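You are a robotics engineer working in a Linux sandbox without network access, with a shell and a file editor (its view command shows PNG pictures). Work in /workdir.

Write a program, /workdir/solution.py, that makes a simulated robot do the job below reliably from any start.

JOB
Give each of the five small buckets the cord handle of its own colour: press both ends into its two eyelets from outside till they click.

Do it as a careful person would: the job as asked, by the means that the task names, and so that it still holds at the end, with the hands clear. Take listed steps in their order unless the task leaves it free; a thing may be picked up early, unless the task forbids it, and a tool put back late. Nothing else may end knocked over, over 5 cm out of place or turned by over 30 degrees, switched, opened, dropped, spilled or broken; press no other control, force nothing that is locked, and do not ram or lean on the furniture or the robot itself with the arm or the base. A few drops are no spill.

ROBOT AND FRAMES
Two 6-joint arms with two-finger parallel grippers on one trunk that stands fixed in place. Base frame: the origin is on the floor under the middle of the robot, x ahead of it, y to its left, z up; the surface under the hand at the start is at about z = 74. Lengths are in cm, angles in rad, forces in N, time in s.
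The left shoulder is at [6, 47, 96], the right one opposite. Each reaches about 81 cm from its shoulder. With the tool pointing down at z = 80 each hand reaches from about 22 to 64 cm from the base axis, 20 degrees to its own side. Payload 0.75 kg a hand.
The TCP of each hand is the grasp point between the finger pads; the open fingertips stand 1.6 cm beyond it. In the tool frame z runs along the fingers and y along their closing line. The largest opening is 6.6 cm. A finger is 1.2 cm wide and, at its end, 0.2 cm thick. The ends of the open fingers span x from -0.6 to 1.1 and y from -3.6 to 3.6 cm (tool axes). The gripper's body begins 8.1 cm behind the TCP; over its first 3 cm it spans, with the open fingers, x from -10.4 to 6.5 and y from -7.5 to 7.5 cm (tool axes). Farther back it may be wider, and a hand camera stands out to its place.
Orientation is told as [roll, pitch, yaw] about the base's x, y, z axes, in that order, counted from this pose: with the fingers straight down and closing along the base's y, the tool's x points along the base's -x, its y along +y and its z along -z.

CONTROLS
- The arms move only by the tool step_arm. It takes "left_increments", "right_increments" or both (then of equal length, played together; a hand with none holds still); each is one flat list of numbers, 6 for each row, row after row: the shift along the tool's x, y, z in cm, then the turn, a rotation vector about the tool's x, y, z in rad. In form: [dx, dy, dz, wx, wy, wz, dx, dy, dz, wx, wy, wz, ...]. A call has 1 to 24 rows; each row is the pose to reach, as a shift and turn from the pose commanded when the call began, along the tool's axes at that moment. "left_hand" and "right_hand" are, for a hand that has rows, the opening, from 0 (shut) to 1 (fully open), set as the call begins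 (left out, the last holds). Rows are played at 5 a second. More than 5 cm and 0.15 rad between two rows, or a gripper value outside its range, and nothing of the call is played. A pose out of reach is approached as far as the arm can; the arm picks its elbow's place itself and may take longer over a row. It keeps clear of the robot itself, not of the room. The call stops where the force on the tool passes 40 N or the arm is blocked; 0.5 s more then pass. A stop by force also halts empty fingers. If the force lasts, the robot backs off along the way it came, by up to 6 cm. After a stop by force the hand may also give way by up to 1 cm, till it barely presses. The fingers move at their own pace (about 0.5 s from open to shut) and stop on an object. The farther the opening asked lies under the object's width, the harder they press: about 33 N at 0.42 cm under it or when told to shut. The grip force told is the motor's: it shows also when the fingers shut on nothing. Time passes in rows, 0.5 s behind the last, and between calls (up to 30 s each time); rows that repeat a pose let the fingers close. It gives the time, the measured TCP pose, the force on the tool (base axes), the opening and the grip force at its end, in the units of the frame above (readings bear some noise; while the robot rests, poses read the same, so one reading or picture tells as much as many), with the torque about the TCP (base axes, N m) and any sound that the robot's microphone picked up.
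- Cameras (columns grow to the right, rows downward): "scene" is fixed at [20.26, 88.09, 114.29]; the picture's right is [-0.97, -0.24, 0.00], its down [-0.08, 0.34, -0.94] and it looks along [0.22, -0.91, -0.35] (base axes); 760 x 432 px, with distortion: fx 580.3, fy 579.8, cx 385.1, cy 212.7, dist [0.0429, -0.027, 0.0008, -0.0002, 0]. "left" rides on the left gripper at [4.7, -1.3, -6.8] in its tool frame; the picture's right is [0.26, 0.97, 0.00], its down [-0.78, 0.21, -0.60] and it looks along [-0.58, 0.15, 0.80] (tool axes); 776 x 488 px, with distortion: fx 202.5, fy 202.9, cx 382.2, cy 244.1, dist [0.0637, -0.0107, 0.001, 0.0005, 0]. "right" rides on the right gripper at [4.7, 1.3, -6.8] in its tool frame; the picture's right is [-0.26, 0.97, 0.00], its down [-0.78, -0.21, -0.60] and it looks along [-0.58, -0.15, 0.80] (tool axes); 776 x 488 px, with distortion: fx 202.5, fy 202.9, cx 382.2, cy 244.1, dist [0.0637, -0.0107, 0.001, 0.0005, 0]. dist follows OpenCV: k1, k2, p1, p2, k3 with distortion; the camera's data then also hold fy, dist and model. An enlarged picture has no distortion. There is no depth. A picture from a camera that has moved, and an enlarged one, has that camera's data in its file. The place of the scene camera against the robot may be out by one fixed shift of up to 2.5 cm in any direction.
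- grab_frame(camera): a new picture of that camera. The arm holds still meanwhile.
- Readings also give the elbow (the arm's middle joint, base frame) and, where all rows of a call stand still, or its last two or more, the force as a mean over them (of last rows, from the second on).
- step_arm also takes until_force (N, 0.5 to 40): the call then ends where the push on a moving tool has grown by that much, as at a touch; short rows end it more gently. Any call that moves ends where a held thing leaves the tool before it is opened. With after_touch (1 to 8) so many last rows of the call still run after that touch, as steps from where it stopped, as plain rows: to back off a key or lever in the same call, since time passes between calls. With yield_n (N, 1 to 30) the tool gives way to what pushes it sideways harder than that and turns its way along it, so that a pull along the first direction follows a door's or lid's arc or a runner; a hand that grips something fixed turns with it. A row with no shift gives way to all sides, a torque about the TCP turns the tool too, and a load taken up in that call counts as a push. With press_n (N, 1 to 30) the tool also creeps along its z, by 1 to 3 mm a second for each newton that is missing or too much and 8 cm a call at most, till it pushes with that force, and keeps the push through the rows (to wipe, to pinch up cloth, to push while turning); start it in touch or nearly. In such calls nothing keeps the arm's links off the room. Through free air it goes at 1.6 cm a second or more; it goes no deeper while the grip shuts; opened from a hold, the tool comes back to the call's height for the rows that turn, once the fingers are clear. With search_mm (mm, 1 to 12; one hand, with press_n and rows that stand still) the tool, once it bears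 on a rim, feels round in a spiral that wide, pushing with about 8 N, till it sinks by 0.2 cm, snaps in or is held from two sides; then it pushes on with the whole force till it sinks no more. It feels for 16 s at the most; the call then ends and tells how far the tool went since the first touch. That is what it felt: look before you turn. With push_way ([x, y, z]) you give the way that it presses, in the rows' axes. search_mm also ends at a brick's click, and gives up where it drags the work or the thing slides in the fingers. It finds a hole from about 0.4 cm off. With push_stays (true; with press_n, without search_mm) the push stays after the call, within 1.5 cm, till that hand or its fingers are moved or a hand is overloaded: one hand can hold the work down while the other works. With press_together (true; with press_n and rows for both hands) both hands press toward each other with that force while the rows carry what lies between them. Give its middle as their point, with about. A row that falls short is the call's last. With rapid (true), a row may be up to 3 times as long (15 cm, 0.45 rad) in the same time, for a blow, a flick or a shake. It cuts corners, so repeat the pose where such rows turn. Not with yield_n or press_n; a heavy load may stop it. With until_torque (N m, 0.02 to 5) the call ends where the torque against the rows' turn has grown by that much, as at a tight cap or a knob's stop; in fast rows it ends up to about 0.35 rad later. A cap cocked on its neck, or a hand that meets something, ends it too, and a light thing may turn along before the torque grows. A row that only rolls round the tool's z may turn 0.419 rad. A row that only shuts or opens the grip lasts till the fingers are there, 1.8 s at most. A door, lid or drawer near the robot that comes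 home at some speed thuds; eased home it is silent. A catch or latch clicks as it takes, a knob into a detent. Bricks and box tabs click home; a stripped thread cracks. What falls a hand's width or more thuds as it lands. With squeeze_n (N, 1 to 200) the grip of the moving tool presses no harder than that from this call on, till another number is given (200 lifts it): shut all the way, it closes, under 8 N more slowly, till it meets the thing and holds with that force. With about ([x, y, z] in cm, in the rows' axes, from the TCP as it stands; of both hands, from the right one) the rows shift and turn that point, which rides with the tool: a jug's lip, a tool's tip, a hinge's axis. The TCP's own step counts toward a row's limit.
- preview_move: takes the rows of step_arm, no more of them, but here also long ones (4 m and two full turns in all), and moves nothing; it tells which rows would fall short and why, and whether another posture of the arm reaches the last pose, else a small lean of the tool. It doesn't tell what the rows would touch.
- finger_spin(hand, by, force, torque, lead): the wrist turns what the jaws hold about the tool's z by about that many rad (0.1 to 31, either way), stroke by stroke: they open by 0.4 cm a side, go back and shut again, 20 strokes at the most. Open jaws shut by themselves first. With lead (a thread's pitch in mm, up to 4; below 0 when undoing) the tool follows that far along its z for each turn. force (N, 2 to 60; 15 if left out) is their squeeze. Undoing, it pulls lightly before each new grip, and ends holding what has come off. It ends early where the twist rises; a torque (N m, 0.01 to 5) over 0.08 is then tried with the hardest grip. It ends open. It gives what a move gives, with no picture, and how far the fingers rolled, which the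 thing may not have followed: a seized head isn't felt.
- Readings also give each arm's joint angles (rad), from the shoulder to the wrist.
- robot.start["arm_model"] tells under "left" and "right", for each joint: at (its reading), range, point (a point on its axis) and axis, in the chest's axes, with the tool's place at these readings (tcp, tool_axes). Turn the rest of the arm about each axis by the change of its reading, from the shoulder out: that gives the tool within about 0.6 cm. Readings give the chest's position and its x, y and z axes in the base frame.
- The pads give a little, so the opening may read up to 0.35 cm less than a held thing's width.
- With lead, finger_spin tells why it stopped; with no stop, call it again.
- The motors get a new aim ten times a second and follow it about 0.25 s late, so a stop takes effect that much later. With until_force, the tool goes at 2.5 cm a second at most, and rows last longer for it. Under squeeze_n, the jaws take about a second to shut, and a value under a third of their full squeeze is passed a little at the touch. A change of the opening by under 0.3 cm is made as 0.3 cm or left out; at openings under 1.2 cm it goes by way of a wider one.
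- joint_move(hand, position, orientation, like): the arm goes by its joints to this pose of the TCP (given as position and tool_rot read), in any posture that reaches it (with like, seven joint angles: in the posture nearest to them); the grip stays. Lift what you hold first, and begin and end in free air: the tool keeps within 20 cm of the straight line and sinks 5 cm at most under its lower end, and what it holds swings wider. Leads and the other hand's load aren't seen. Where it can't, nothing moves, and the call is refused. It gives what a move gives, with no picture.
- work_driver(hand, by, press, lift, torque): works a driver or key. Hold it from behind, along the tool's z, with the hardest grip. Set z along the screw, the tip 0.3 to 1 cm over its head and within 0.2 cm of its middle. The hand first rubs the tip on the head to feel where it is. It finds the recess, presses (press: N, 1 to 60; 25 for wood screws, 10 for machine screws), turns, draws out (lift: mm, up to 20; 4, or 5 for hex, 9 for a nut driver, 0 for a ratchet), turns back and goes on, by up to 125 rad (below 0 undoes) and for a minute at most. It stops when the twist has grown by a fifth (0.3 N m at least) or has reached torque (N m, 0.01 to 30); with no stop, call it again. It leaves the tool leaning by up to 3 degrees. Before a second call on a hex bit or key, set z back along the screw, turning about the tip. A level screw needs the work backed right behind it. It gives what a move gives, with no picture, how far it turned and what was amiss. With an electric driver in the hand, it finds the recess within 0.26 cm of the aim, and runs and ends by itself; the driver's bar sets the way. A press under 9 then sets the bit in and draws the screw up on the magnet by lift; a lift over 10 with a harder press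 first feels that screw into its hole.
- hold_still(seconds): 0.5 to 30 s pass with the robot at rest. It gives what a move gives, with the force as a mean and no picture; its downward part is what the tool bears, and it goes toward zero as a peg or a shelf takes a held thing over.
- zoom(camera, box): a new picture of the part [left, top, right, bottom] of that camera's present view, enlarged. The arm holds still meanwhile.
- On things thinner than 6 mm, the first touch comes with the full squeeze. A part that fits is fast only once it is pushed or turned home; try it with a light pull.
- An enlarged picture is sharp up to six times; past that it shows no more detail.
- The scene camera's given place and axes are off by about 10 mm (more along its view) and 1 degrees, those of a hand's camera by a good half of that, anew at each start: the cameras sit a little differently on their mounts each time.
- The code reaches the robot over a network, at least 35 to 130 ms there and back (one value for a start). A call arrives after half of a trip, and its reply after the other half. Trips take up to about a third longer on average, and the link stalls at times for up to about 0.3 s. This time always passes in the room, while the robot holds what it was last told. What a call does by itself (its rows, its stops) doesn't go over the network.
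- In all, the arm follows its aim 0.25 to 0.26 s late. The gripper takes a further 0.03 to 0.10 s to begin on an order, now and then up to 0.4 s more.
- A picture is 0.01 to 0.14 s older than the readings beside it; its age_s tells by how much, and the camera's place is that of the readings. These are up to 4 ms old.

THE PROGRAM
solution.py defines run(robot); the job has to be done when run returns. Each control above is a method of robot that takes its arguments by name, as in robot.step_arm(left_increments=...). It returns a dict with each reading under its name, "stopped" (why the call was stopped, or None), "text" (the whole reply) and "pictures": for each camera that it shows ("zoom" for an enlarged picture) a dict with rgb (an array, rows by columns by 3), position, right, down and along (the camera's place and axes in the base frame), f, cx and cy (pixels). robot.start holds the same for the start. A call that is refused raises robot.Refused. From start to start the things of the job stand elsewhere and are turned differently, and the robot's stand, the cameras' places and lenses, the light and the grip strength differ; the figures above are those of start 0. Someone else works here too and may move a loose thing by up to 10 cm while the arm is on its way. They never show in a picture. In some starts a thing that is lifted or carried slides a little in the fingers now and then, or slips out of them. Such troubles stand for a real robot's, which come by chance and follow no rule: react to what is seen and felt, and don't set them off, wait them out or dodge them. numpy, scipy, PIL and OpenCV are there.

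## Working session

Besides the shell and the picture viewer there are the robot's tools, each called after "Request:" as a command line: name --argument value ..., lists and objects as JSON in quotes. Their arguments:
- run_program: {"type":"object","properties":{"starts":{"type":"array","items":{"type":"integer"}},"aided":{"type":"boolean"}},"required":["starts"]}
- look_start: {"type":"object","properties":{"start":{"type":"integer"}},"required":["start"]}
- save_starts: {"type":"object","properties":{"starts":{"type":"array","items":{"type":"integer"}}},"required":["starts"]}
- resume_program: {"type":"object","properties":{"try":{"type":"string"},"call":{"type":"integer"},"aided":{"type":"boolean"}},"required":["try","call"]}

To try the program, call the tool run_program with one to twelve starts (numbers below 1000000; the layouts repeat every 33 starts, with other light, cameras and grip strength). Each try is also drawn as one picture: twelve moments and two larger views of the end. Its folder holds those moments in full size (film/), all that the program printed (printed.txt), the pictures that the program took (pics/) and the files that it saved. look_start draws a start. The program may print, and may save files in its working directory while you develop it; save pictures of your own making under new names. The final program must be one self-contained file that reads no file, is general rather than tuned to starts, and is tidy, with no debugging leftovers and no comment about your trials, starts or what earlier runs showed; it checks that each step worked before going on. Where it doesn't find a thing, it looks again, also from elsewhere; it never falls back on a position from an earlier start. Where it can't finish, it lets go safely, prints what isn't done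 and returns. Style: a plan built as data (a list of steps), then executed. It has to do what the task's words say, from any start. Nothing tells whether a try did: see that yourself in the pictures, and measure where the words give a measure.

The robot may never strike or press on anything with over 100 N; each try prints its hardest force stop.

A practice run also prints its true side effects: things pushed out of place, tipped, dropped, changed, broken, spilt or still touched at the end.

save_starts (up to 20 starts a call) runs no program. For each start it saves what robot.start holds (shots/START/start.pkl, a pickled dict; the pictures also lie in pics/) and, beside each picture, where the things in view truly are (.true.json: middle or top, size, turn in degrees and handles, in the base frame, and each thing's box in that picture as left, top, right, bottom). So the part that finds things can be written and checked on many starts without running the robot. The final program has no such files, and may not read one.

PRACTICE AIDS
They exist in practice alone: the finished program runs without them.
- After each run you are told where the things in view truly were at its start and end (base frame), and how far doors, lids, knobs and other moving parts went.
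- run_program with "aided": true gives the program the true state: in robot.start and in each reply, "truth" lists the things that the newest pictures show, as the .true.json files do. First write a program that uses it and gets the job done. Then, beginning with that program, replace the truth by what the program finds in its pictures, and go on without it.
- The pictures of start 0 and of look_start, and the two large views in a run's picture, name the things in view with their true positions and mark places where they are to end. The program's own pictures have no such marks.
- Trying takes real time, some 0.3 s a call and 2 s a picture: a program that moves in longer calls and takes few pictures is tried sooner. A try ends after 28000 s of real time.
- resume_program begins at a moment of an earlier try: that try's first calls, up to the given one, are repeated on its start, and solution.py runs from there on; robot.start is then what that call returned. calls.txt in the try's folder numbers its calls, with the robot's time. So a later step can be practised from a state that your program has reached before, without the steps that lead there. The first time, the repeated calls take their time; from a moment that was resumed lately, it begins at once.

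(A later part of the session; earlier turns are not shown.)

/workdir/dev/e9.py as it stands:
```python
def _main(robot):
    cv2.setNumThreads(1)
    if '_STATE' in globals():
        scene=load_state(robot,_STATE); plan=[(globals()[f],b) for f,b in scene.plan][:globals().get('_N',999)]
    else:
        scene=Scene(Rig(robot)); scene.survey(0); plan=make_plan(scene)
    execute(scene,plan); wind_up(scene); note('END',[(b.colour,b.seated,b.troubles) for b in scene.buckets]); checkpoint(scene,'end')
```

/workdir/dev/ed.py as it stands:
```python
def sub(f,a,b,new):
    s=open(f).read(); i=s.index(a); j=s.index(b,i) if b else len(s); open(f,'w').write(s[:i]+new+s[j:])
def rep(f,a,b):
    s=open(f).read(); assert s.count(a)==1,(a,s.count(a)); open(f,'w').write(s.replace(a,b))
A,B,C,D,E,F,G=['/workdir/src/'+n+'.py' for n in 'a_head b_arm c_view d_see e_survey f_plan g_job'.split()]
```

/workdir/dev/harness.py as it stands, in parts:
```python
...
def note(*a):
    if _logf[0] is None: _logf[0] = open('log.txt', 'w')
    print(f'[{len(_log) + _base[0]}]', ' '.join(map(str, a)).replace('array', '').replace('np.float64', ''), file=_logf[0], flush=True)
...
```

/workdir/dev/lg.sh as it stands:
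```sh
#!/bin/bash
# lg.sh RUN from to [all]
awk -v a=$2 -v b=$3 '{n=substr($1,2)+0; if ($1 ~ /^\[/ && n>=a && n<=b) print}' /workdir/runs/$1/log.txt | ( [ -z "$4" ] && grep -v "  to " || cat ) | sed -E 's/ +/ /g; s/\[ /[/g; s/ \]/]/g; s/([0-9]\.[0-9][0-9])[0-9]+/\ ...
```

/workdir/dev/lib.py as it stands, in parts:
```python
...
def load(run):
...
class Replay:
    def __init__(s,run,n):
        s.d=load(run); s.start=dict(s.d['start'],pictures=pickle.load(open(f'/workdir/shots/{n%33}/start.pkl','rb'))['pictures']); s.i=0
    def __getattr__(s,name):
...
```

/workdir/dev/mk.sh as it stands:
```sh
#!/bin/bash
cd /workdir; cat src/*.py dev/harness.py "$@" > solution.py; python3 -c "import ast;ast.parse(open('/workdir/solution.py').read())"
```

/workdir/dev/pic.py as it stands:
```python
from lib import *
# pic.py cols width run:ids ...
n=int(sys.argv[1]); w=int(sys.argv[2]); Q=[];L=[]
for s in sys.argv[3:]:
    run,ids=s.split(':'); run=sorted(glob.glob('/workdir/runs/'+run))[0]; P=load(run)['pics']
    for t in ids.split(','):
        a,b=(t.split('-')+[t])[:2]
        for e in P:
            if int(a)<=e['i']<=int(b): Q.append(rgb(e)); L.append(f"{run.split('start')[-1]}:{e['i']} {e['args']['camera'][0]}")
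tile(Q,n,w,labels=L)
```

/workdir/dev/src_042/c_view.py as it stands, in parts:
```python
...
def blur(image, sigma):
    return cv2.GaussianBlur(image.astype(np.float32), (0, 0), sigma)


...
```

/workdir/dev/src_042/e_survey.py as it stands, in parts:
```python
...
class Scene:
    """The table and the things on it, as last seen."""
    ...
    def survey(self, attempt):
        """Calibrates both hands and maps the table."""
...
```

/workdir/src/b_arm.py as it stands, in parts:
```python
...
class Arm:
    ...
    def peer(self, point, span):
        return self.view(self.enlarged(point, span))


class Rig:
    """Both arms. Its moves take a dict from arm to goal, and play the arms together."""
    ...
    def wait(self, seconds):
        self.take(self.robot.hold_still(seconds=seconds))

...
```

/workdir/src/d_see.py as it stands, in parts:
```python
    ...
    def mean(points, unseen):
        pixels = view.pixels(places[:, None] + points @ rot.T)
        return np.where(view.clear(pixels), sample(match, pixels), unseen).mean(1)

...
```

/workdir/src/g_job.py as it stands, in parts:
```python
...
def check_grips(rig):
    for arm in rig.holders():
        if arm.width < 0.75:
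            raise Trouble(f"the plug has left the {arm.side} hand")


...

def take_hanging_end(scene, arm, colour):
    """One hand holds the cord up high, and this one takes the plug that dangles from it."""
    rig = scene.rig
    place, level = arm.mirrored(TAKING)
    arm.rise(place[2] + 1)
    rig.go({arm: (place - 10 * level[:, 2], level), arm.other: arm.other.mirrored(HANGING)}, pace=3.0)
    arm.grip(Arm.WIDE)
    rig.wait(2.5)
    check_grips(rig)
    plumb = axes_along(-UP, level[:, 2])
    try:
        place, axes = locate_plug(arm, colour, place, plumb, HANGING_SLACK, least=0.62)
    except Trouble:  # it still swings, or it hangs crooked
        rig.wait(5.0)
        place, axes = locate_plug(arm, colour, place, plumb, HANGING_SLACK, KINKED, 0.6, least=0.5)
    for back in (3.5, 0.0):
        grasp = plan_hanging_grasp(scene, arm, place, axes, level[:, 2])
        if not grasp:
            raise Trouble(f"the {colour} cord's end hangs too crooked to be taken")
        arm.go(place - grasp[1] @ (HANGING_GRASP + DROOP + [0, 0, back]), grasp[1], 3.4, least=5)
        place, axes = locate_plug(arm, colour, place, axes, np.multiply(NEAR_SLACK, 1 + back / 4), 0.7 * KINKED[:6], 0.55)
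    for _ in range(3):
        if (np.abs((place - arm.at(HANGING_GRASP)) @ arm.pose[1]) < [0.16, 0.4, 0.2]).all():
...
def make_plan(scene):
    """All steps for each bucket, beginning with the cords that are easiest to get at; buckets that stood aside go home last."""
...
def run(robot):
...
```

View /workdir/dev/m.jpg

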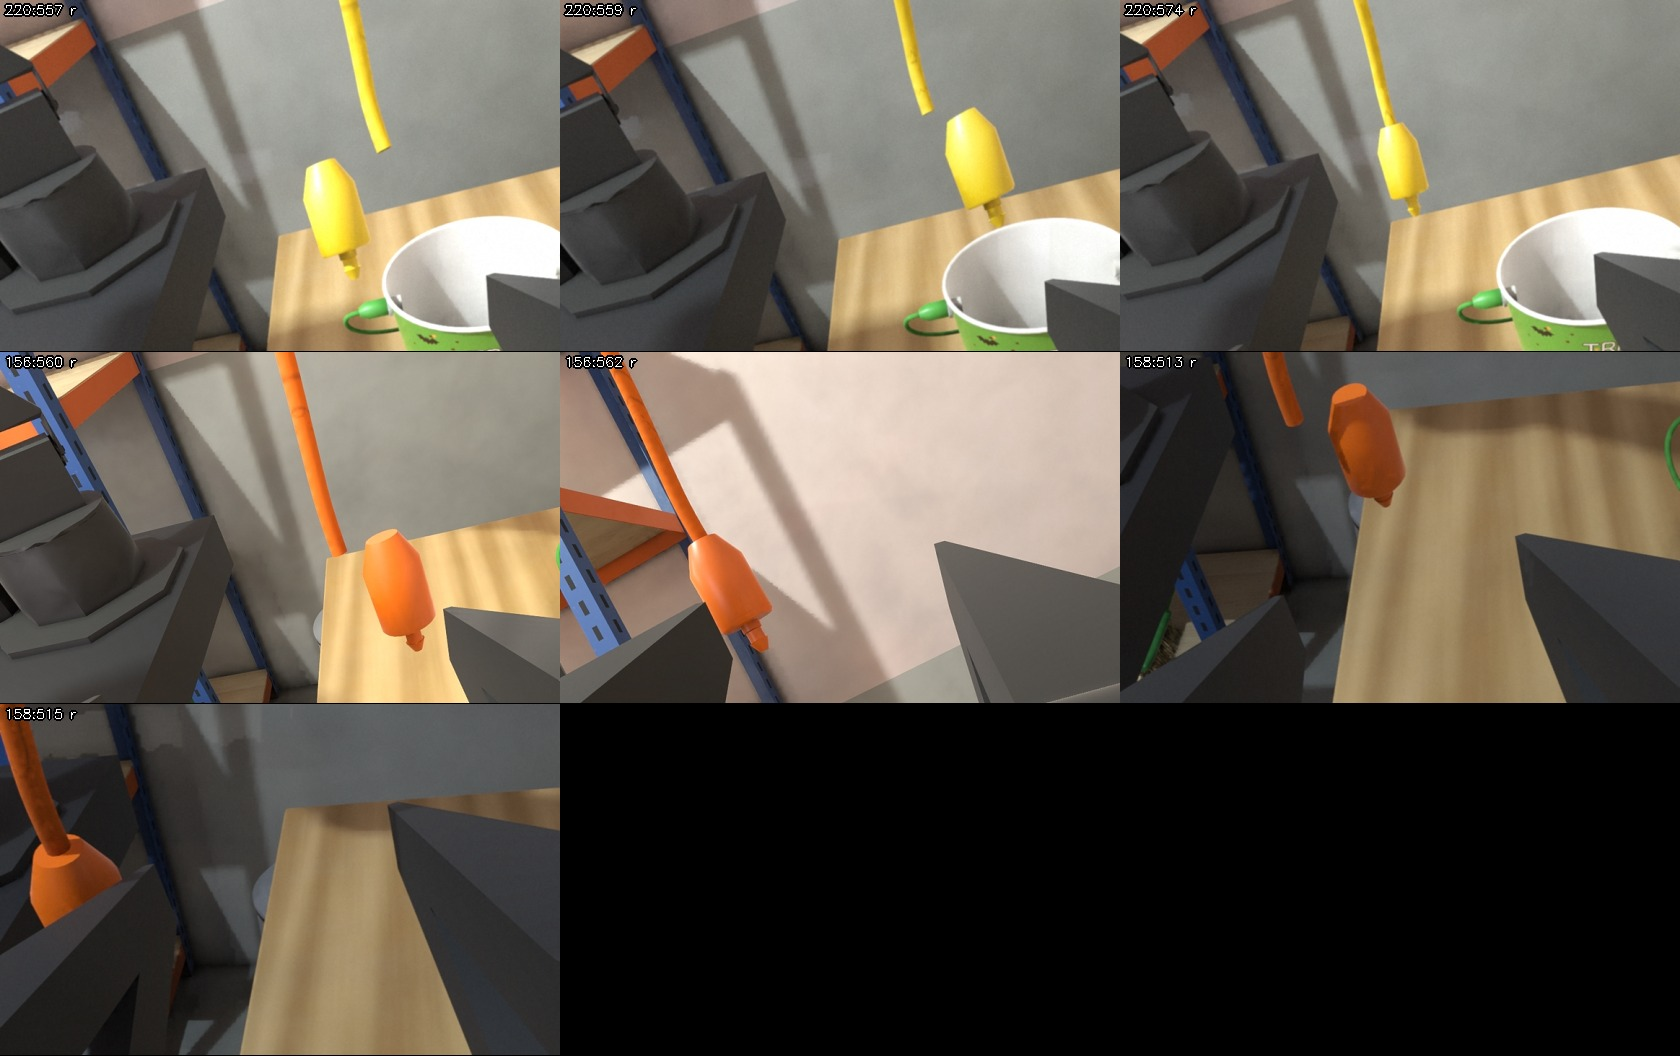

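```bash
cd /workdir/dev && python3 - <<'E'
from ed import *
rep(G,'''def take_hanging_end(scene, arm, colour):''','''def wait_till_still(arm, place):
    """Waits till two pictures in a row show the hanging cord at rest."""
    for _ in range(10):
        arm.rig.wait(3.0)
        first = arm.peer(place, 14)
        arm.rig.wait(0.5)
        changed = np.abs(blur(arm.peer(place, 14).rgb - first.rgb, 2)).max(2) > 25
        note("swing", round(changed.mean(), 4))
        if changed.mean() < 0.006:
            return


def take_hanging_end(scene, arm, colour):''')
rep(G,'''    rig.wait(2.5)
    check_grips(rig)
    plumb''','''    wait_till_still(arm, place)
    check_grips(rig)
    plumb''')
rep(G,'''    except Trouble:  # it still swings, or it hangs crooked
        rig.wait(5.0)
''','''    except Trouble:  # it swings after all, or it hangs crooked
        wait_till_still(arm, place)
''')
E
./lg.sh 044_start217 95 135; ./lg.sh 044_start219 528 553
```

```text
[97] eyelet left [37.73 2.62 83.14] [0.12 0.99 -0.00] 36 1.0 rel [-0.93 -0.02 -0.01]
[98] eyelet right [36.40 -8.73 82.83] [-0.12 -0.99 0.01] 40 1.0 rel [-0.82 0.00 -0.1]
[106] washer [0.96 0.04] 4.83 21
[107] washer [0.36 0.31] 5.89 24
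[107] ENTER 1 [1.4, 1.4] [[0.18 , 0.01, 0.02], [0.21, -0.03, 0.09]] [[-0.23, -0.06, -0.05], [-0.29, 0.27, -0.01]]
[108] BACK 3.2 -0.53 3.37
[110] eyelet left [37.39 1.89 83.79] [0.08 0.99 -0.00] 6 0.24 rel [-2.17 0.47 0.63]
[111] eyelet right [36.66 -7.85 83.15] [-0.13 -0.99 0.01] 4 0.11 rel [-2.36 0.09 0.44]
[111] ready? [37.07 -3.05 84.55] 1.44 0.0 6.0
[113] eyelet left [35.03 1.97 84.17] [0.04 0.99 -0.03] 13 0.59 rel [-2.36 -4.03 -7.08]
[114] eyelet right [35.67 -10.02 82.23] [-0.14 -0.98 0.01] 11 -0.02 rel [-0.07 6.28 -8.51]
[114] ready? [37.07 -3.05 84.55] 1.44 0.0 6.0
[116] eyelet left [35.04 1.75 82.96] [-0.48 0.87 0.01] 44 0.99 rel [-4.85 -2.17 -11.32]
[117] eyelet right [39.44 -8.47 83.32] [0.01 -1. -0.00] 17 0.11 rel [-0.32 10.25 -10.65]
[117] ready? [37.99 -3.57 84.55] 2.07 1.97 6.0
[117] TROUBLE green press_ends_in Trouble'an eyelet of the green bucket was not found'
[117] STATE green_recover cpu 59 t 204.3
[119] STATE green_make_room cpu 59 t 210.0
[119] STATE green_pick_cord cpu 59 t 210.0
[119] STATE green_bring_bucket cpu 59 t 210.0
[128] rim [-0.25 0.04 -0.18] [-0.00 0. 1.] 1.0 1.0
[128] sight green [37.89 -2.79 84.36] [-0.00 0. 1.] eye 0.94 -1.06
[128] spot 0.03, [37. , -3. , 84.55], 1.57, 0.25
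[128] carry plan 0.51, -0.7, 1, 0.25, [[37. , -3. , 84.55], -0.25, [37. , -3. , 84.55], -0.50]
[131] rim [0.29 -0.42 -0.15] [-0.00 0.00 1.] 0.48 0.47
[133] shut 0.18
[530] eyelet left [34.46 7.05 83.10] [-0.23 0.97 0.00] 38 0.81 rel [-1.45 -0.38 0.06]
[531] eyelet right [37.00 -4.00 83.08] [0.21 -0.97 0.00] 40 1.01 rel [-1.46 -0.06 0.11]
[531] ready? [35.73 1.52 84.55] 1.79 2.30 6.00
[532] held left [-1.21 0.01 1.08] [-0.97 0.00 0.20] 0.7 fault 0.21
[533] held right [-1.03 0.02 0.93] [-0.98 0.00 0.19] 0.65 fault 0.33
[536] eyelet left [34.43 7.10 83.15] [-0.22 0.97 0.00] 34 0.96 rel [-0.76 -0.46 0.12]
[537] eyelet right [37.04 -3.96 83.09] [0.21 -0.97 0.00] 32 0.94 rel [-0.86 0.03 -0.04]
[543] washer [0.18 0.25] 25.32 16
[544] washer [0.38 0.78] 8.89 19
[544] ENTER 1 [0.31, 0.87] [[0.20, -0.01 , 0.05], [0.26 , 0.01, 0.03]] [[-0.20, 0.03, -0.23], [-0.29 , 0.19, -0.01]]
[545] BACK 3.2 -0.5 3.3
[547] eyelet left [34.18 6.99 83.22] [-0.48 0.87 0.00] 24 0.67 rel [-1.49 0.27 0.25]
[548] eyelet right [37.00 -2.95 83.60] [0.17 -0.98 0.00] 4 0.2 rel [-2.39 -0.03 0.53]
[548] ready? [35.61 1.51 84.55] 1.93 3.30 6.00
[550] eyelet left [34.29 6.91 83.29] [-0.48 0.87 0.00] 45 0.94 rel [-1.48 -7.00 -7.89]
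[551] eyelet right [39.82 -3.14 83.14] [0.45 -0.89 0.01] 45 0.61 rel [0.85 9.92 -7.82]
[551] ready? [37.14 1.90 84.55] 2.05 inf 6.00
[551] TROUBLE orange press_ends_in Trouble'the orange bucket has slid from its place'
[551] STATE orange_recover cpu 135 t 828.7
```

```bash
cd /workdir/dev && ./lg.sh 044_start210 335 500 | grep -v "STATE\|ready\|washer" | cut -c1-170
```

```text
[336] plug 0.7 1 [36.15 14.08 96.76] [0.03 -0.07 -0.99] in hand [-1.14 -0.00 1.22] [-0.97 -0.01 0.24]
[337] shut 1.11 28.8
[338] held right [-1.26 0.01 1.15] [-0.97 -0.00 0.23] 0.56 fault 0.34
[340] held left [-1.17 0.03 1.87] [-0.98 0.01 0.17] 0.69 fault 1.74
[341] held right [-1.36 0.04 1.20] [-0.97 0.00 0.20] 0.61 fault 0.56
[343] TROUBLE orange take_both_ends Trouble'a move was cut short: stopped in row 8 left hand: the held thing left the tool; the commanded pose is now the measured one'
[360] plug 0.74 1 [35.10 -15.36 96.28] [0.15 0.02 -0.98] in hand [-0.17 -0.15 11.38] [-0.97 -0.16 0.16]
[362] plug 0.79 1 [35.23 -14.45 96.71] [0.14 0.03 -0.98] in hand [-0.65 -0.11 3.62] [-0.98 0.00 0.19]
[364] plug 0.78 1 [35.26 -14.36 96.84] [0.15 0.01 -0.98] in hand [-0.84 -0.11 1.08] [-0.97 -0.02 0.22]
[366] plug 0.81 1 [35.27 -14.18 96.90] [0.15 0.01 -0.98] in hand [-1.15 -0.03 0.93] [-0.97 -0.03 0.22]
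[368] plug 0.81 1 [35.23 -14.23 96.87] [0.14 0.02 -0.98] in hand [-1.09 -0.01 1.17] [-0.97 -0.02 0.22]
[369] shut 1.11 29.1
[370] held left [-1.07 0.01 1.13] [-0.96 -0.00 0.25] 0.62 fault 0.31
[372] held left [-1.07 0.00 1.12] [-0.96 -0.00 0.25] 0.75 fault 0.32
[373] held right [-1.41 0.03 1.19] [-0.99 0.00 0.13] 0.58 fault 0.65
[376] eyelet left [36.75 5.82 83.18] [0.1 0.99 0.00] 45 0.96 rel [-1.54 -6.53 -8.08]
[377] eyelet right [35.41 -5.47 83.17] [-0.12 -0.99 0.00] 36 0.71 rel [-2.16 6.23 -7.81]
[380] eyelet left [36.82 5.75 83.10] [0.10 0.99 0.00] 43 0.95 rel [-1.44 -0.19 0.19]
[381] eyelet right [35.37 -5.56 83.08] [-0.12 -0.99 0.00] 20 0.32 rel [-1.53 0.95 0.48]
[382] held left [-1.01 0.00 1.07] [-0.96 0.00 0.26] 0.7 fault 0.39
[383] held right [-1.40 0.03 1.19] [-0.99 -0.00 0.14] 0.63 fault 0.63
[386] eyelet left [36.83 5.76 83.09] [0.10 0.99 0.00] 36 0.92 rel [-0.86 -0.01 -0.06]
[387] eyelet right [35.49 -5.48 82.94] [-0.11 -0.99 0.00] 22 0.62 rel [-0.89 1.04 0.19]
[392] ENTER 1 [0.1, 0.2] [[0.25, -0.04, -0.01], [0.20, 0.05, 0.05]] [[-0.07, -0.18 , -0.06], [-0.12, 0.05, -0.18]]
[393] squeeze 7 [[-0.15, -0.19, -0.03], [6., -3., 1.], [-0.13, -0. , -0.19], [4., 2., 3.]]
[394] squeeze 12 [[-0.36, -0. , -0.02], [12., 0., 0.], [-0.21, -0.17, -0.17], [10., 0., -0.]]
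[395] HEARD snap
[395] squeeze 15 [[-0.66, 0.27, -0.01], [14., -1., -0.], [-0.36, -0.34, -0.15], [15., -1., -0.]]
[396] RESULT orange 1
[397] BACK 1.6 -1.01 1.78
[399] FAST left
[401] eyelet right [35.39 -4.10 82.61] [-0.16 -0.98 0.00] 22 0.63 rel [-2.20 1.25 0.28]
[403] eyelet right [35.47 -4.08 82.52] [-0.16 -0.98 0.00] 21 0.63 rel [-1.63 1.11 0.34]
[405] eyelet right [35.50 -4.05 82.51] [-0.15 -0.98 0.00] 22 0.67 rel [-1.54 1.22 0.32]
[406] held right [-1.45 -0.01 1.06] [-0.99 -0.01 -0.04] 0.59 fault 1.37
[406] TROUBLE orange press_ends_in Trouble'the plug has shifted in the right hand'
[410] held left [-0.99 0.01 1.04] [-0.96 0.00 0.27] 0.6 fault 0.42
[411] held right [-1.45 -0.02 1.08] [-0.99 -0.00 -0.04] 0.6 fault 1.35
[419] plug 0.74 1 [35.14 14.15 97.39] [-0.02 -0.16 -0.98] in hand [0.24 0.13 10.16] [-0.99 -0.03 0.03]
[421] plug 0.79 1 [35.17 13.87 97.48] [-0.01 -0.18 -0.98] in hand [-1.02 -0.04 4.61] [-0.98 0.01 0.18]
[423] plug 0.76 1 [35.22 13.62 97.64] [-0.02 -0.14 -0.99] in hand [-0.86 -0.24 1.07] [-0.97 0.00 0.24]
[425] plug 0.78 1 [35.21 13.64 97.62] [-0.03 -0.14 -0.98] in hand [-0.84 -0.02 1.16] [-0.97 -0.00 0.24]
[427] plug 0.79 1 [35.23 13.57 97.64] [-0.01 -0.13 -0.99] in hand [-0.84 -0.01 1.11] [-0.96 0.01 0.25]
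[429] plug 0.77 1 [35.24 13.53 97.62] [-0.00 -0.13 -0.99] in hand [-1.05 0.06 1.08] [-0.96 0.02 0.25]
[430] shut 1.11 29.3
[431] held right [-1.14 0.00 1.05] [-0.96 -0.00 0.25] 0.55 fault 0.34
[433] held left [-0.98 0.02 1.02] [-0.96 0.01 0.27] 0.6 fault 0.45
[434] held right [-1.15 0.01 1.06] [-0.96 0.00 0.25] 0.58 fault 0.31
[438] eyelet right [35.84 -5.37 83.35] [-0.01 -1. -0.00] 45 0.97 rel [-2.14 6.78 -8.02]
[441] eyelet right [36.00 -5.14 83.00] [-0.01 -1. -0.00] 24 0.63 rel [-1.68 1.27 0.14]
[442] held right [-1.15 0.01 1.05] [-0.96 -0.00 0.24] 0.69 fault 0.28
[445] eyelet right [36.00 -5.14 82.99] [-0.01 -1. -0.00] 24 0.51 rel [-0.84 1.10 0.19]
[450] ENTER 0 [0.23] [[0.16, -0.00, -0.01]] [[-0.01, 0.11, -0.19]]
[451] BACK 1.6 -0.61 1.66
[453] eyelet right [36.12 -5.15 82.95] [-0.00 -1. -0.00] 26 0.51 rel [-1.54 1.27 0.23]
[455] eyelet right [35.95 -5.32 83.28] [-0.00 -1. 0.00] 45 0.94 rel [-1.45 7.08 -7.47]
[458] eyelet right [36.09 -5.17 82.97] [0.00 -1. 0.00] 27 0.51 rel [-1.52 1.29 0.14]
[459] held right [-1.26 0.03 1.00] [-0.92 -0.12 -0.37] 0.59 fault 3.23
[459] TROUBLE orange press_ends_in Trouble'the plug has shifted in the right hand'
[463] held left [-0.97 0.01 1.02] [-0.96 0.00 0.26] 0.63 fault 0.37
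[464] held right [-1.19 -0.00 0.87] [-0.99 -0.00 0.03] 0.54 fault 0.92
[472] plug 0.78 1 [35.04 14.09 97.05] [-0.08 -0.00 -0.99] in hand [0.13 0.09 10.13] [-0.97 -0.08 0.19]
[474] plug 0.83 1 [35.05 14.01 97.08] [-0.06 -0.04 -0.99] in hand [-1.10 -0.10 4.90] [-0.98 0.02 0.16]
[476] plug 0.76 1 [35.07 13.88 97.18] [-0.07 0.00 -0.99] in hand [-0.95 -0.00 1.17] [-0.96 0. 0.24]
[477] shut 1.11 29.5
[478] held right [-0.92 -0.01 1.10] [-0.96 -0.00 0.27] 0.58 fault 0.44
[480] held left [-0.96 0.01 1.01] [-0.96 0.01 0.27] 0.63 fault 0.43
[481] held right [-0.92 -0.04 1.10] [-0.96 -0.01 0.26] 0.64 fault 0.44
[485] eyelet right [35.99 -5.39 83.40] [-0.01 -1. -0.01] 45 0.96 rel [-1.98 7.07 -7.85]
[488] eyelet right [36.16 -5.19 83.07] [-0.02 -1. -0.01] 23 0.51 rel [-1.62 1.14 0.07]
[489] held right [-0.89 -0.03 1.08] [-0.96 -0.01 0.28] 0.7 fault 0.52
[492] eyelet right [36. -5.41 83.30] [0. -1. -0.01] 17 0.46 rel [-0.70 1.10 0.18]
[496] ENTER 0 [0.06] [[0.23, 0.04, -0.02]] [[-0.22, -0.04 , -0.12]]
[497] squeeze 7 [[-0.53, -0.06, -0.2], [9., 1., 1.], [-0.39, -0.28, -0.21], [8., -0., -2.]]
[498] squeeze 12 [[-0.63, 0.07, -0.2], [12., -1., 1.], [-0.45, -0.4 , -0.19], [11., 1., 1.]]
[499] HEARD snap
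[499] squeeze 15 [[-0.83, 0.29, -0.19], [13., 1., 1.], [-0.67, -0.53, -0.14], [13., -0., -0.]]
[500] RESULT orange 1
```

```bash
cd /workdir && dev/mk.sh dev/e9.py
```

```text
(no output)
```

Request:
run_program --starts '[221,222,223,224,225,226,227,228,229,230,231,232]'

```text
start 221: the program ran to its end; ended at 1292 s after 696 calls; force stops 0; side effects: none; picture: runs/045_start221/film.png
truly, at the start (base frame, cm): cord handle middle [34.2, -14.4, 74.3]; cord end middle [31.3, -22.6, 74.6], turned 175.0 degrees; cord end middle [36.0, -22.9, 74.6], turned -4.0 degrees; cord handle middle [30.2, -33.6, 74.3]; cord end middle [27.7, -41.9, 74.6], turned 1.0 degrees; cord end middle [32.5, -42.0, 74.6], turned 177.0 degrees; cord handle middle [31.3, 1.8, 74.3]; cord end middle [28.0, 9.9, 74.6], turned 5.0 degrees; cord end middle [33.0, 10.4, 74.6], turned -175.0 degrees; cord handle middle [41.6, 28.8, 74.3]; cord end middle [35.4, 34.9, 74.6], turned 32.0 degrees; cord end middle [39.5, 37.3, 74.6], turned -152.0 degrees; cord handle middle [32.1, -4.3, 74.4]; cord end middle [31.5, 4.5, 74.6], turned 168.0 degrees; cord end middle [36.2, 3.3, 74.6], turned 167.0 degrees; small bucket middle [51.9, -19.2, 79.4], turned -76.0 degrees
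truly, at the end (base frame, cm): cord handle middle [49.9, 32.1, 79.1]; cord end middle [44.3, 36.4, 83.3], turned 72.0 degrees; cord end middle [56.9, 32.3, 83.2], turned 68.0 degrees; cord handle middle [56.2, 11.9, 79.1]; cord end middle [51.2, 16.9, 83.2], turned 66.0 degrees; cord end middle [63.3, 11.4, 83.2], turned 66.0 degrees; cord handle middle [51.0, 0.3, 79.1]; cord end middle [45.3, -3.9, 83.2], turned 106.0 degrees; cord handle middle [52.7, -16.2, 79.3]; cord end middle [59.5, -18.6, 83.2], turned -89.0 degrees; cord end middle [46.2, -19.6, 83.2], turned 94.0 degrees; cord handle middle [54.9, -41.3, 79.2]; cord end middle [51.9, -34.8, 83.2], turned -131.0 degrees; cord end middle [61.8, -43.6, 83.2], turned -132.0 degrees; small bucket middle [50.6, 34.4, 79.4], turned -108.0 degrees; small bucket middle [56.8, -39.2, 79.4], turned -132.0 degrees

start 222: the simulator could not run this start; take another

start 223: the simulator could not run this start; take another

start 224: the simulator could not run this start; take another

start 225: the simulator could not run this start; take another

start 226: the simulator could not run this start; take another

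start 227: the simulator could not run this start; take another

start 228: the simulator could not run this start; take another

start 229: the simulator could not run this start; take another

start 230: the simulator could not run this start; take another

start 231: the simulator could not run this start; take another

start 232: the program ran to its end; ended at 1656 s after 883 calls; force stops 0; side effects: none; picture: runs/045_start232/film.png
truly, at the start (base frame, cm): cord handle middle [45.9, -12.2, 74.3]; cord end middle [42.5, -19.3, 74.6], turned -25.0 degrees; cord end middle [46.7, -21.3, 74.6], turned 155.0 degrees; cord handle middle [32.8, -24.6, 74.3]; cord end middle [35.3, -32.9, 74.6], turned 35.0 degrees; cord end middle [39.3, -30.3, 74.6], turned -150.0 degrees; cord handle middle [45.3, 25.7, 74.3]; cord end middle [38.6, 31.3, 74.6], turned 38.0 degrees; cord end middle [42.5, 34.0, 74.6], turned -148.0 degrees; cord handle middle [37.5, 35.6, 74.3]; cord end middle [38.3, 43.5, 74.6], turned -5.0 degrees; cord end middle [43.1, 42.9, 74.6], turned 170.0 degrees; cord handle middle [37.0, -3.8, 74.3]; cord end middle [33.6, 4.2, 74.6], turned 9.0 degrees; cord end middle [38.3, 4.8, 74.6], turned -175.0 degrees; small bucket middle [56.5, 8.0, 79.4], turned -86.0 degrees
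truly, at the end (base frame, cm): cord handle middle [60.2, 40.9, 80.1]; cord end middle [65.7, 46.0, 83.2], turned 107.0 degrees; cord end middle [53.0, 42.3, 83.2], turned 106.0 degrees; cord handle middle [58.0, 26.7, 79.0]; cord end middle [52.6, 31.2, 83.2], turned 70.0 degrees; cord handle middle [56.9, 5.4, 79.2]; cord end middle [63.1, 8.7, 83.2], turned -84.0 degrees; cord end middle [50.0, 7.3, 83.2], turned -84.0 degrees; cord handle middle [57.8, -5.7, 79.8]; cord end middle [63.9, -8.8, 84.0], turned -85.0 degrees; cord end middle [50.6, -8.3, 83.0], turned 87.0 degrees; cord handle middle [57.7, -26.1, 79.1]; cord end middle [51.0, -28.7, 83.2], turned 90.0 degrees; cord end middle [64.3, -28.8, 83.2], turned 90.0 degrees; small bucket middle [59.4, 44.1, 79.4], turned -74.0 degrees; small bucket middle [57.7, -28.8, 79.4], turned -90.0 degrees
Setback with the purple handle in press_ends_in: the purple bucket has slid from its place
```

```bash
cd /workdir; df -h . /tmp | cat; du -sh runs; ls -d runs/045*; grep -h swing runs/045*/log.txt | tr '\n' ' '; grep TROUBLE runs/045*/log.txt
```

```text
Filesystem      Size  Used Avail Use% Mounted on
/dev/vda        252G   14G   68G  17% /
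/dev/vda        252G   14G   68G  17% /
13G	runs
runs/045_start221
runs/045_start222
runs/045_start223
runs/045_start224
runs/045_start225
runs/045_start226
runs/045_start227
runs/045_start228
runs/045_start229
runs/045_start230
runs/045_start231
runs/045_start232
[74] swing 0.0001 [210] swing 0.0127 [214] swing 0.0185 [218] swing 0.0426 [222] swing 0.0001 [329] swing 0.0222 [333] swing 0.0223 [337] swing 0.001 [450] swing 0.0265 [454] swing 0.0187 [458] swing 0.0022 [571] swing 0.0401 [575] swing 0.0354 [579] swing 0.0012 [74] swing 0.0109 [78] swing 0.0 [98] swing 0.0275 [102] swing 0.0003 [256] swing 0.007 [260] swing 0.0013 [438] swing 0.0077 [442] swing 0.0101 [446] swing 0.0001 [516] swing 0.0086 [520] swing 0.0015 [540] swing 0.0003 [671] swing 0.011 [675] swing 0.0 [768] swing 0.0014 [807] swing 0.0154 [811] swing 0.0005 runs/045_start232/log.txt:[482] TROUBLE purple press_ends_in Trouble('the purple bucket has slid from its place')
```

```bash
cd /workdir && ls -la runs/045_start222 runs/045_start230 | head -20; ls -la --time-style=full-iso runs/045_start221 runs/045_start232 | grep -v state; df -i . | cat; free -m
```

```text
runs/045_start222:
total 116
drwxr-xr-x   4 agent agent  4096 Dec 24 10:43 .
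drwxr-xr-x 154 agent agent  4096 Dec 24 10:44 ..
drwxr-xr-x   2 agent agent  4096 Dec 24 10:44 .link
-rw-r--r--   1 agent agent  1546 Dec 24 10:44 log.txt
drwxr-xr-x   2 agent agent  4096 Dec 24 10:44 pics
-rw-r--r--   1 agent agent     0 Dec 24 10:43 printed.txt
-rw-r--r--   1 agent agent 96594 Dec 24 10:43 solution.py

runs/045_start230:
total 116
drwxr-xr-x   4 agent agent  4096 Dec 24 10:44 .
drwxr-xr-x 154 agent agent  4096 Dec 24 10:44 ..
drwxr-xr-x   2 agent agent  4096 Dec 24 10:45 .link
-rw-r--r--   1 agent agent  1566 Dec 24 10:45 log.txt
drwxr-xr-x   2 agent agent  4096 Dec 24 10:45 pics
-rw-r--r--   1 agent agent     0 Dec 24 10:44 printed.txt
-rw-r--r--   1 agent agent 96594 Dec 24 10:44 solution.py
runs/045_start221:
total 4032
drwxr-xr-x   4 agent agent    4096 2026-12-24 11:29:06.380682090 +0000 .
drwxr-xr-x 154 agent agent    4096 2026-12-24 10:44:34.380802087 +0000 ..
-rw-r--r--   1 agent agent   14093 1970-01-01 00:00:00.000000000 +0000 calls.txt
drwxr-xr-x   2 agent agent    4096 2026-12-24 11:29:06.212682098 +0000 film
-rw-r--r--   1 agent agent 1460341 1970-01-01 00:00:00.000000000 +0000 film.png
-rw-r--r--   1 agent agent 1191092 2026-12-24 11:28:27.856683821 +0000 log.pkl
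-rw-r--r--   1 agent agent   61705 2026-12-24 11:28:27.804683823 +0000 log.txt
drwxr-xr-x   2 agent agent   20480 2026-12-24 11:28:24.476683972 +0000 pics
-rw-r--r--   1 agent agent       0 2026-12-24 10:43:54.701545371 +0000 printed.txt
-rw-r--r--   1 agent agent   96594 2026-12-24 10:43:54.319726711 +0000 solution.py

runs/045_start232:
total 4252
drwxr-xr-x   4 agent agent    4096 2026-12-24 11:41:26.612648847 +0000 .
drwxr-xr-x 154 agent agent    4096 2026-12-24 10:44:34.380802087 +0000 ..
-rw-r--r--   1 agent agent   17863 1970-01-01 00:00:00.000000000 +0000 calls.txt
drwxr-xr-x   2 agent agent    4096 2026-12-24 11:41:26.356648859 +0000 film
-rw-r--r--   1 agent agent 1326903 1970-01-01 00:00:00.000000000 +0000 film.png
-rw-r--r--   1 agent agent 1496713 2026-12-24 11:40:19.680651853 +0000 log.pkl
-rw-r--r--   1 agent agent   83751 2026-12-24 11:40:19.596651857 +0000 log.txt
drwxr-xr-x   2 agent agent   20480 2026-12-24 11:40:16.136652012 +0000 pics
-rw-r--r--   1 agent agent      91 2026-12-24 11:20:16.984705865 +0000 printed.txt
-rw-r--r--   1 agent agent   96594 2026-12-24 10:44:34.391016132 +0000 solution.py
Filesystem       Inodes IUsed    IFree IUse% Mounted on
/dev/vda       16777216 83712 16693504    1% /
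               total        used        free      shared  buff/cache   available
Mem:            3984         375        3495          13         371        3609
Swap:              0           0           0
```

```bash
cd /workdir/dev && python3 pic.py 4 420 045_start221:208-222 && ls ../runs/045_start232/film
```

```text
00_0s.png
01_46s.png
02_99s.png
03_160s.png
04_260s.png
05_402s.png
06_555s.png
07_723s.png
08_891s.png
09_1097s.png
10_1354s.png
11_1656s.png
```

View /workdir/dev/m.jpg

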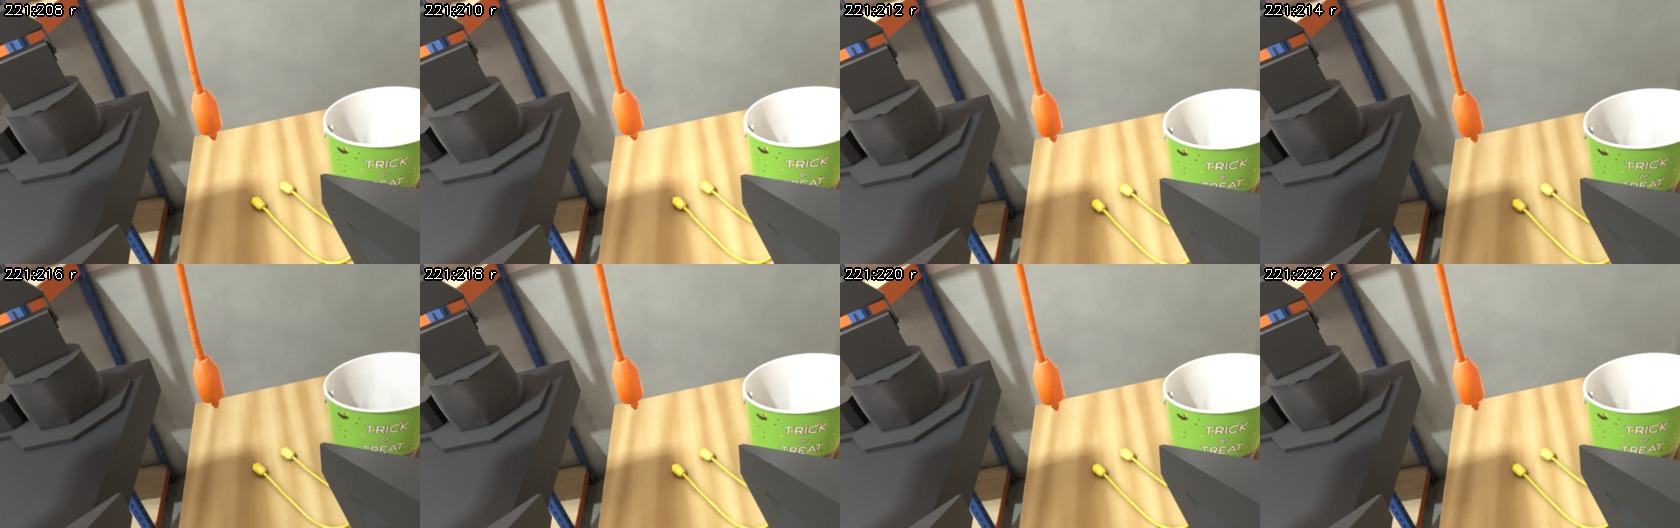

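```bash
cd /workdir && dmesg 2>/dev/null | tail -5; for n in 222 223 224 225 226 227 228 229 230 231; do tail -1 runs/045_start$n/log.txt | cut -c1-100; done; sed -n 15,24p runs/045_start221/log.txt | cut -c1-120; cd dev && cat > t54.py <<'E'
from lib import *
import resource,time
def mem(s): print(s,resource.getrusage(resource.RUSAGE_SELF).ru_maxrss//1024,'MB',round(time.process_time(),1))
r=Replay('045_start221',221); r.Refused=KeyError; mem('load')
for name in ('fit_mount','calibrate','plan_pick'):
    def wrapf(f,name=name):
        def g(*a,**k):
            x=f(*a,**k); mem(name); return x
        return g
    globals()[name]=wrapf(globals()[name])
S=Scene(Rig(r)); S.survey(0); mem('survey'); make_plan(S)
E
OMP_NUM_THREADS=1 python3 t54.py
```

```text
[34] peep right [ 4.742  1.405 -6.159] 0.96875 [0. 0. 0.]
[34] peep right [ 4.2    1.438 -5.733] 1.0 [0. 0. 0.]
[34] peep right [ 5.277  1.036 -7.926] 1.0 [0. 0. 0.]
[34] peep right [ 5.384  0.881 -6.868] 0.953125 [0. 0. 0.]
[34] peep right [ 4.751  1.373 -6.98 ] 1.0 [0. 0. 0.]
[34] peep right [ 4.5    1.88  -7.303] 0.78125 [-0.  -0.8 -0. ]
[34] peep right [ 3.896  1.854 -6.67 ] 0.640625 [-0.  -1.2 -0. ]
[34] peep right [ 4.821  1.528 -7.301] 1.0 [0. 0. 0.]
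[34] peep right [ 5.406  1.709 -7.678] 1.0 [0. 0. 0.]
[34] peep right [ 4.274  1.387 -6.962] 1.0 [0. 0. 0.]
[27]   to right [ 37. -52. 102.] err [ 0.07  0.41 -0.11] F [-3.9 -0.1 -1.6] w 6.6
[29]   to right [ 42. -38.  98.] err [ 0.02 -0.05  0.03] F [-4.  -0.7 -1.3] w 6.6
[31]   to right [ 42. -12.  98.] err [0.27 0.11 0.09] F [-4.8 -4.  -1.4] w 6.6
[33]   to right [ 42. -24.  98.] err [ 0.07 -0.05  0.08] F [5.7 3.8 1.1] w 6.6
[34] peep left [ 4.952 -0.803 -6.201] 0.953125 [0. 0. 0.]
[34] peep right [ 5.5    1.053 -7.76 ] 1.0 [0. 0. 0.]
[34] STATE purple_make_room cpu 70 t 43.9
[34] STATE purple_pick_cord cpu 70 t 43.9
[34] pick plan ((1.3), 'left', ([31.785,  4.84 , 74.63 ]), (0.2, 0))
[35]   to right [ 30. -42. 102.] err [ 0.1  -0.06 -0.06] F [4.2 0.8 0.4] w 6.6
load 100 MB 1.1
survey 406 MB 60.3
```

```bash
cd /workdir/dev && cat > t54.py <<'E'
from lib import *
import lib,resource,time,cProfile,pstats
def mem(s): print(s,resource.getrusage(resource.RUSAGE_SELF).ru_maxrss//1024,'MB',round(time.process_time(),1))
cv2.setNumThreads(1)
r=Replay('045_start221',221); r.Refused=KeyError; mem('load')
def wrapf(f,name):
    def g(*a,**k):
        x=f(*a,**k); mem(name); return x
    return g
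for name in ('fit_mount','calibrate'): setattr(lib,name,wrapf(getattr(lib,name),name))
for name in ('shoot','map_buckets','map_edges','map_cords'): setattr(Scene,name,wrapf(getattr(Scene,name),name))
S=Scene(Rig(r)); cProfile.run('S.survey(0); make_plan(S)','/tmp/prof'); mem('end')
pstats.Stats('/tmp/prof').sort_stats('cumtime').print_stats(32)
E
OMP_NUM_THREADS=1 python3 t54.py | cut -c1-150; grep -h "STATE" ../runs/044_start21[2-5]/log.txt | grep "^\[34\].*room\|STATE end"
```

```text
load 101 MB 1.0
shoot 132 MB 1.7
fit_mount 407 MB 3.6
fit_mount 407 MB 5.2
calibrate 407 MB 30.0
map_buckets 407 MB 47.7
map_edges 407 MB 48.5
map_cords 407 MB 73.5
end 407 MB 73.7
Thu Dec 24 11:44:45 2026    /tmp/prof

         9596446 function calls (9593349 primitive calls) in 74.937 seconds

   Ordered by: cumulative time
   List reduced from 553 to 32 due to restriction <32>

   ncalls  tottime  percall  cumtime  percall filename:lineno(function)
        1    0.000    0.000   74.937   74.937 {built-in method builtins.exec}
        1    0.003    0.003   74.937   74.937 <string>:1(<module>)
        1    0.001    0.001   74.698   74.698 SRC:934(survey)
        7    0.008    0.001   74.020   10.574 /workdir/dev/t54.py:7(g)
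       32    0.003    0.000   40.319    1.260 SRC:885(rims_in)
       32   13.579    0.424   26.167    0.818 SRC:518(find_rims)
        1    0.055    0.055   25.457   25.457 SRC:993(map_cords)
        1    0.055    0.055   25.300   25.300 SRC:890(calibrate)
       80    1.783    0.022   20.061    0.251 SRC:679(find_plugs)
        1    0.001    0.001   18.615   18.615 SRC:967(map_buckets)
       80    0.023    0.000   14.149    0.177 SRC:555(fit_rim)
    52161   10.456    0.000   13.798    0.000 SRC:390(pixels)
    15132    0.244    0.000    9.081    0.001 SRC:569(<lambda>)
     3984    0.274    0.000    8.530    0.002 SRC:661(plug_score)
    15372    0.103    0.000    8.354    0.001 SRC:561(outline)
    15372    0.692    0.000    7.684    0.000 SRC:546(rim_outline)
   193970    6.495    0.000    6.495    0.000 {method 'reduce' of 'numpy.ufunc' objects}
    33046    0.384    0.000    5.451    0.000 SRC:416(sample)
    15936    0.527    0.000    5.387    0.000 SRC:672(mean)


[34] STATE green_make_room cpu 38 t 43.4
[673] STATE end cpu 159 t 1029.5
[34] STATE orange_make_room cpu 37 t 43.9
[723] STATE end cpu 166 t 1094.4
[34] STATE green_make_room cpu 43 t 43.9
[682] STATE end cpu 155 t 1017.5
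[34] STATE purple_make_room cpu 39 t 44.3
[692] STATE end cpu 163 t 1049.0
```

```bash
cd /workdir/dev && cp -r ../src src_045 && cat > t55.py <<'E'
from lib import *
import time
cv2.setNumThreads(1)
out={}
for run,n in (('045_start221',221),('044_start208',208),('044_start213',213)):
    r=Replay(run,n); r.Refused=KeyError; t=time.process_time(); last=[t]; gaps_=[]
    def w(s,sec): gaps_.append(round(time.process_time()-last[0],1)); last[0]=time.process_time()
    Rig.wait=w
    S=Scene(Rig(r)); S.survey(0); print(run,'cpu',round(time.process_time()-t),gaps_)
    out[n]=[S.rig.left.bias,S.rig.right.bias,S.rig.left.mount[0],S.near,S.sides]+[b.place for b in S.buckets]+[np.array([np.r_[p,a[:,0]] for p,a in b.ends]) for b in S.buckets]+[len(b.cord) for b in S.buckets]
import resource; print(resource.getrusage(resource.RUSAGE_SELF).ru_maxrss//1024,'MB')
if len(sys.argv)>1: pickle.dump(out,open('ref.pkl','wb'))
ref=pickle.load(open('ref.pkl','rb'))
for n in out: print(n,np.array([np.abs(np.array(a)-b).max() for a,b in zip(out[n],ref[n])]))
E
OMP_NUM_THREADS=1 python3 t55.py ref; cat > t56.py <<'E'
from lib import *
G=[]
for run in sorted(glob.glob('/workdir/runs/'+sys.argv[1]+'_*')):
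    if not os.path.exists(run+'/log.pkl'): continue
    d=pickle.load(open(run+'/log.pkl','rb')); T=[float(l.split()[1]) for l in open(run+'/calls.txt')]
    steps=sorted((int(os.path.basename(f).split('_')[0]),os.path.getmtime(f),os.path.basename(f)) for f in glob.glob(run+'/*.state'))
    for i,e in enumerate(d['log'][1:],1):
        a=e['args']; dur=a.get('seconds',0) if e['call']!='step_arm' else len(a.get('left_increments') or a.get('right_increments'))/30+0.5
        G.append((round(T[i]-T[i-1]-dur,1),run[-3:],i+1,[s for n,_,s in steps if n<=i][-1:]))
G.sort(reverse=True)
for g in G[:36]: print(g)
E
python3 t56.py 044
```

```text
045_start221 cpu 55 []
(30.2, '217', 35, ['34_green_pick_cord.state'])
(30.2, '216', 35, ['34_purple_pick_cord.state'])
(30.1, '220', 35, ['34_orange_pick_cord.state'])
(30.1, '218', 35, ['34_green_pick_cord.state'])
(30.1, '215', 35, ['34_purple_pick_cord.state'])
(30.1, '214', 35, ['34_green_pick_cord.state'])
(30.1, '212', 35, ['34_green_pick_cord.state'])
(30.1, '210', 35, ['34_green_pick_cord.state'])
(30.1, '208', 35, ['34_purple_pick_cord.state'])
(30.1, '201', 35, ['34_green_pick_cord.state'])
(30.0, '219', 35, ['34_purple_pick_cord.state'])
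(30.0, '213', 35, ['34_orange_pick_cord.state'])
(15.2, '220', 560, ['559_yellow_recover.state'])
(14.7, '213', 355, ['348_purple_bring_bucket.state'])
(8.7, '215', 169, ['158_purple_put_back.state'])
(8.0, '201', 139, ['128_green_put_back.state'])
(7.9, '219', 255, ['244_green_put_back.state'])
(7.9, '210', 171, ['160_green_put_back.state'])
(7.7, '219', 151, ['140_purple_put_back.state'])
(7.4, '220', 125, ['114_orange_put_back.state'])
(7.3, '220', 250, ['239_green_put_back.state'])
(7.1, '218', 349, ['338_yellow_put_back.state'])
(7.0, '212', 141, ['130_green_put_back.state'])
(6.9, '213', 155, ['144_orange_put_back.state'])
(6.8, '214', 121, ['110_green_put_back.state'])
(6.6, '218', 243, ['232_green_put_back.state'])
(6.6, '215', 305, ['294_green_put_back.state'])
(6.4, '220', 373, ['362_purple_put_back.state'])
(6.1, '218', 590, ['579_purple_put_back.state'])
(6.1, '216', 148, ['137_purple_put_back.state'])
(6.1, '210', 278, ['267_purple_put_back.state'])
(6.0, '218', 470, ['459_orange_put_back.state'])
(6.0, '217', 236, ['225_green_put_back.state'])
(6.0, '208', 163, ['152_purple_put_back.state'])
(5.7, '210', 517, ['506_orange_put_back.state'])
(4.9, '215', 434, ['423_orange_put_back.state'])
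numpy/_core/fromnumeric.py:3860: RuntimeWarning: Mean of empty slice.
  return _methods._mean(a, axis=axis, dtype=dtype,
numpy/_core/_methods.py:136: RuntimeWarning: invalid value encountered in divide
  ret = um.true_divide(
Traceback (most recent call last):
  File "/workdir/dev/t55.py", line 9, in <module>
    S=Scene(Rig(r)); S.survey(0); print(run,'cpu',round(time.process_time()-t),gaps_)
                     ~~~~~~~~^^^
  File "SRC", line 941, in survey
  File "SRC", line 897, in calibrate
lib.Trouble: too few buckets were seen
```

```bash
cd /workdir/dev && python3 - <<'E'
from ed import *
rep('/workdir/dev/lib.py',"pictures=pickle.load(open(f'/workdir/shots/{n%33}/start.pkl','rb'))['pictures'])","pictures={c:dict(json.load(open(f'/workdir/runs/{run}/pics/000_{c}.json')),rgb=cv2.imread(f'/workdir/runs/{run}/pics/000_{c}.png')[...,::-1]) for c in ('left','right')})")
E
ls ../runs/044_start208/pics | sort -n | head -12; ls ../runs/044_start208/pics/*.png | wc -l; grep -c "zoom\|grab" ../runs/044_start208/calls.txt; OMP_NUM_THREADS=1 python3 t55.py ref
```

```text
000_left.json
000_left.png
000_right.json
000_right.png
000_scene.json
000_scene.png
003_left.json
003_left.png
006_left.json
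006_left.png
008_left.json
008_left.png
248
245
045_start221 cpu 57 []
044_start208 cpu 59 []
044_start213 cpu 54 []
438 MB
221 [0. 0. 0. 0. 0. 0. 0. 0. 0. 0. 0. 0. 0. 0. 0. 0. 0. 0. 0. 0.]
208 [0. 0. 0. 0. 0. 0. 0. 0. 0. 0. 0. 0. 0. 0. 0. 0. 0. 0. 0. 0.]
213 [0. 0. 0. 0. 0. 0. 0. 0. 0. 0. 0. 0. 0. 0. 0. 0. 0. 0. 0. 0.]
```

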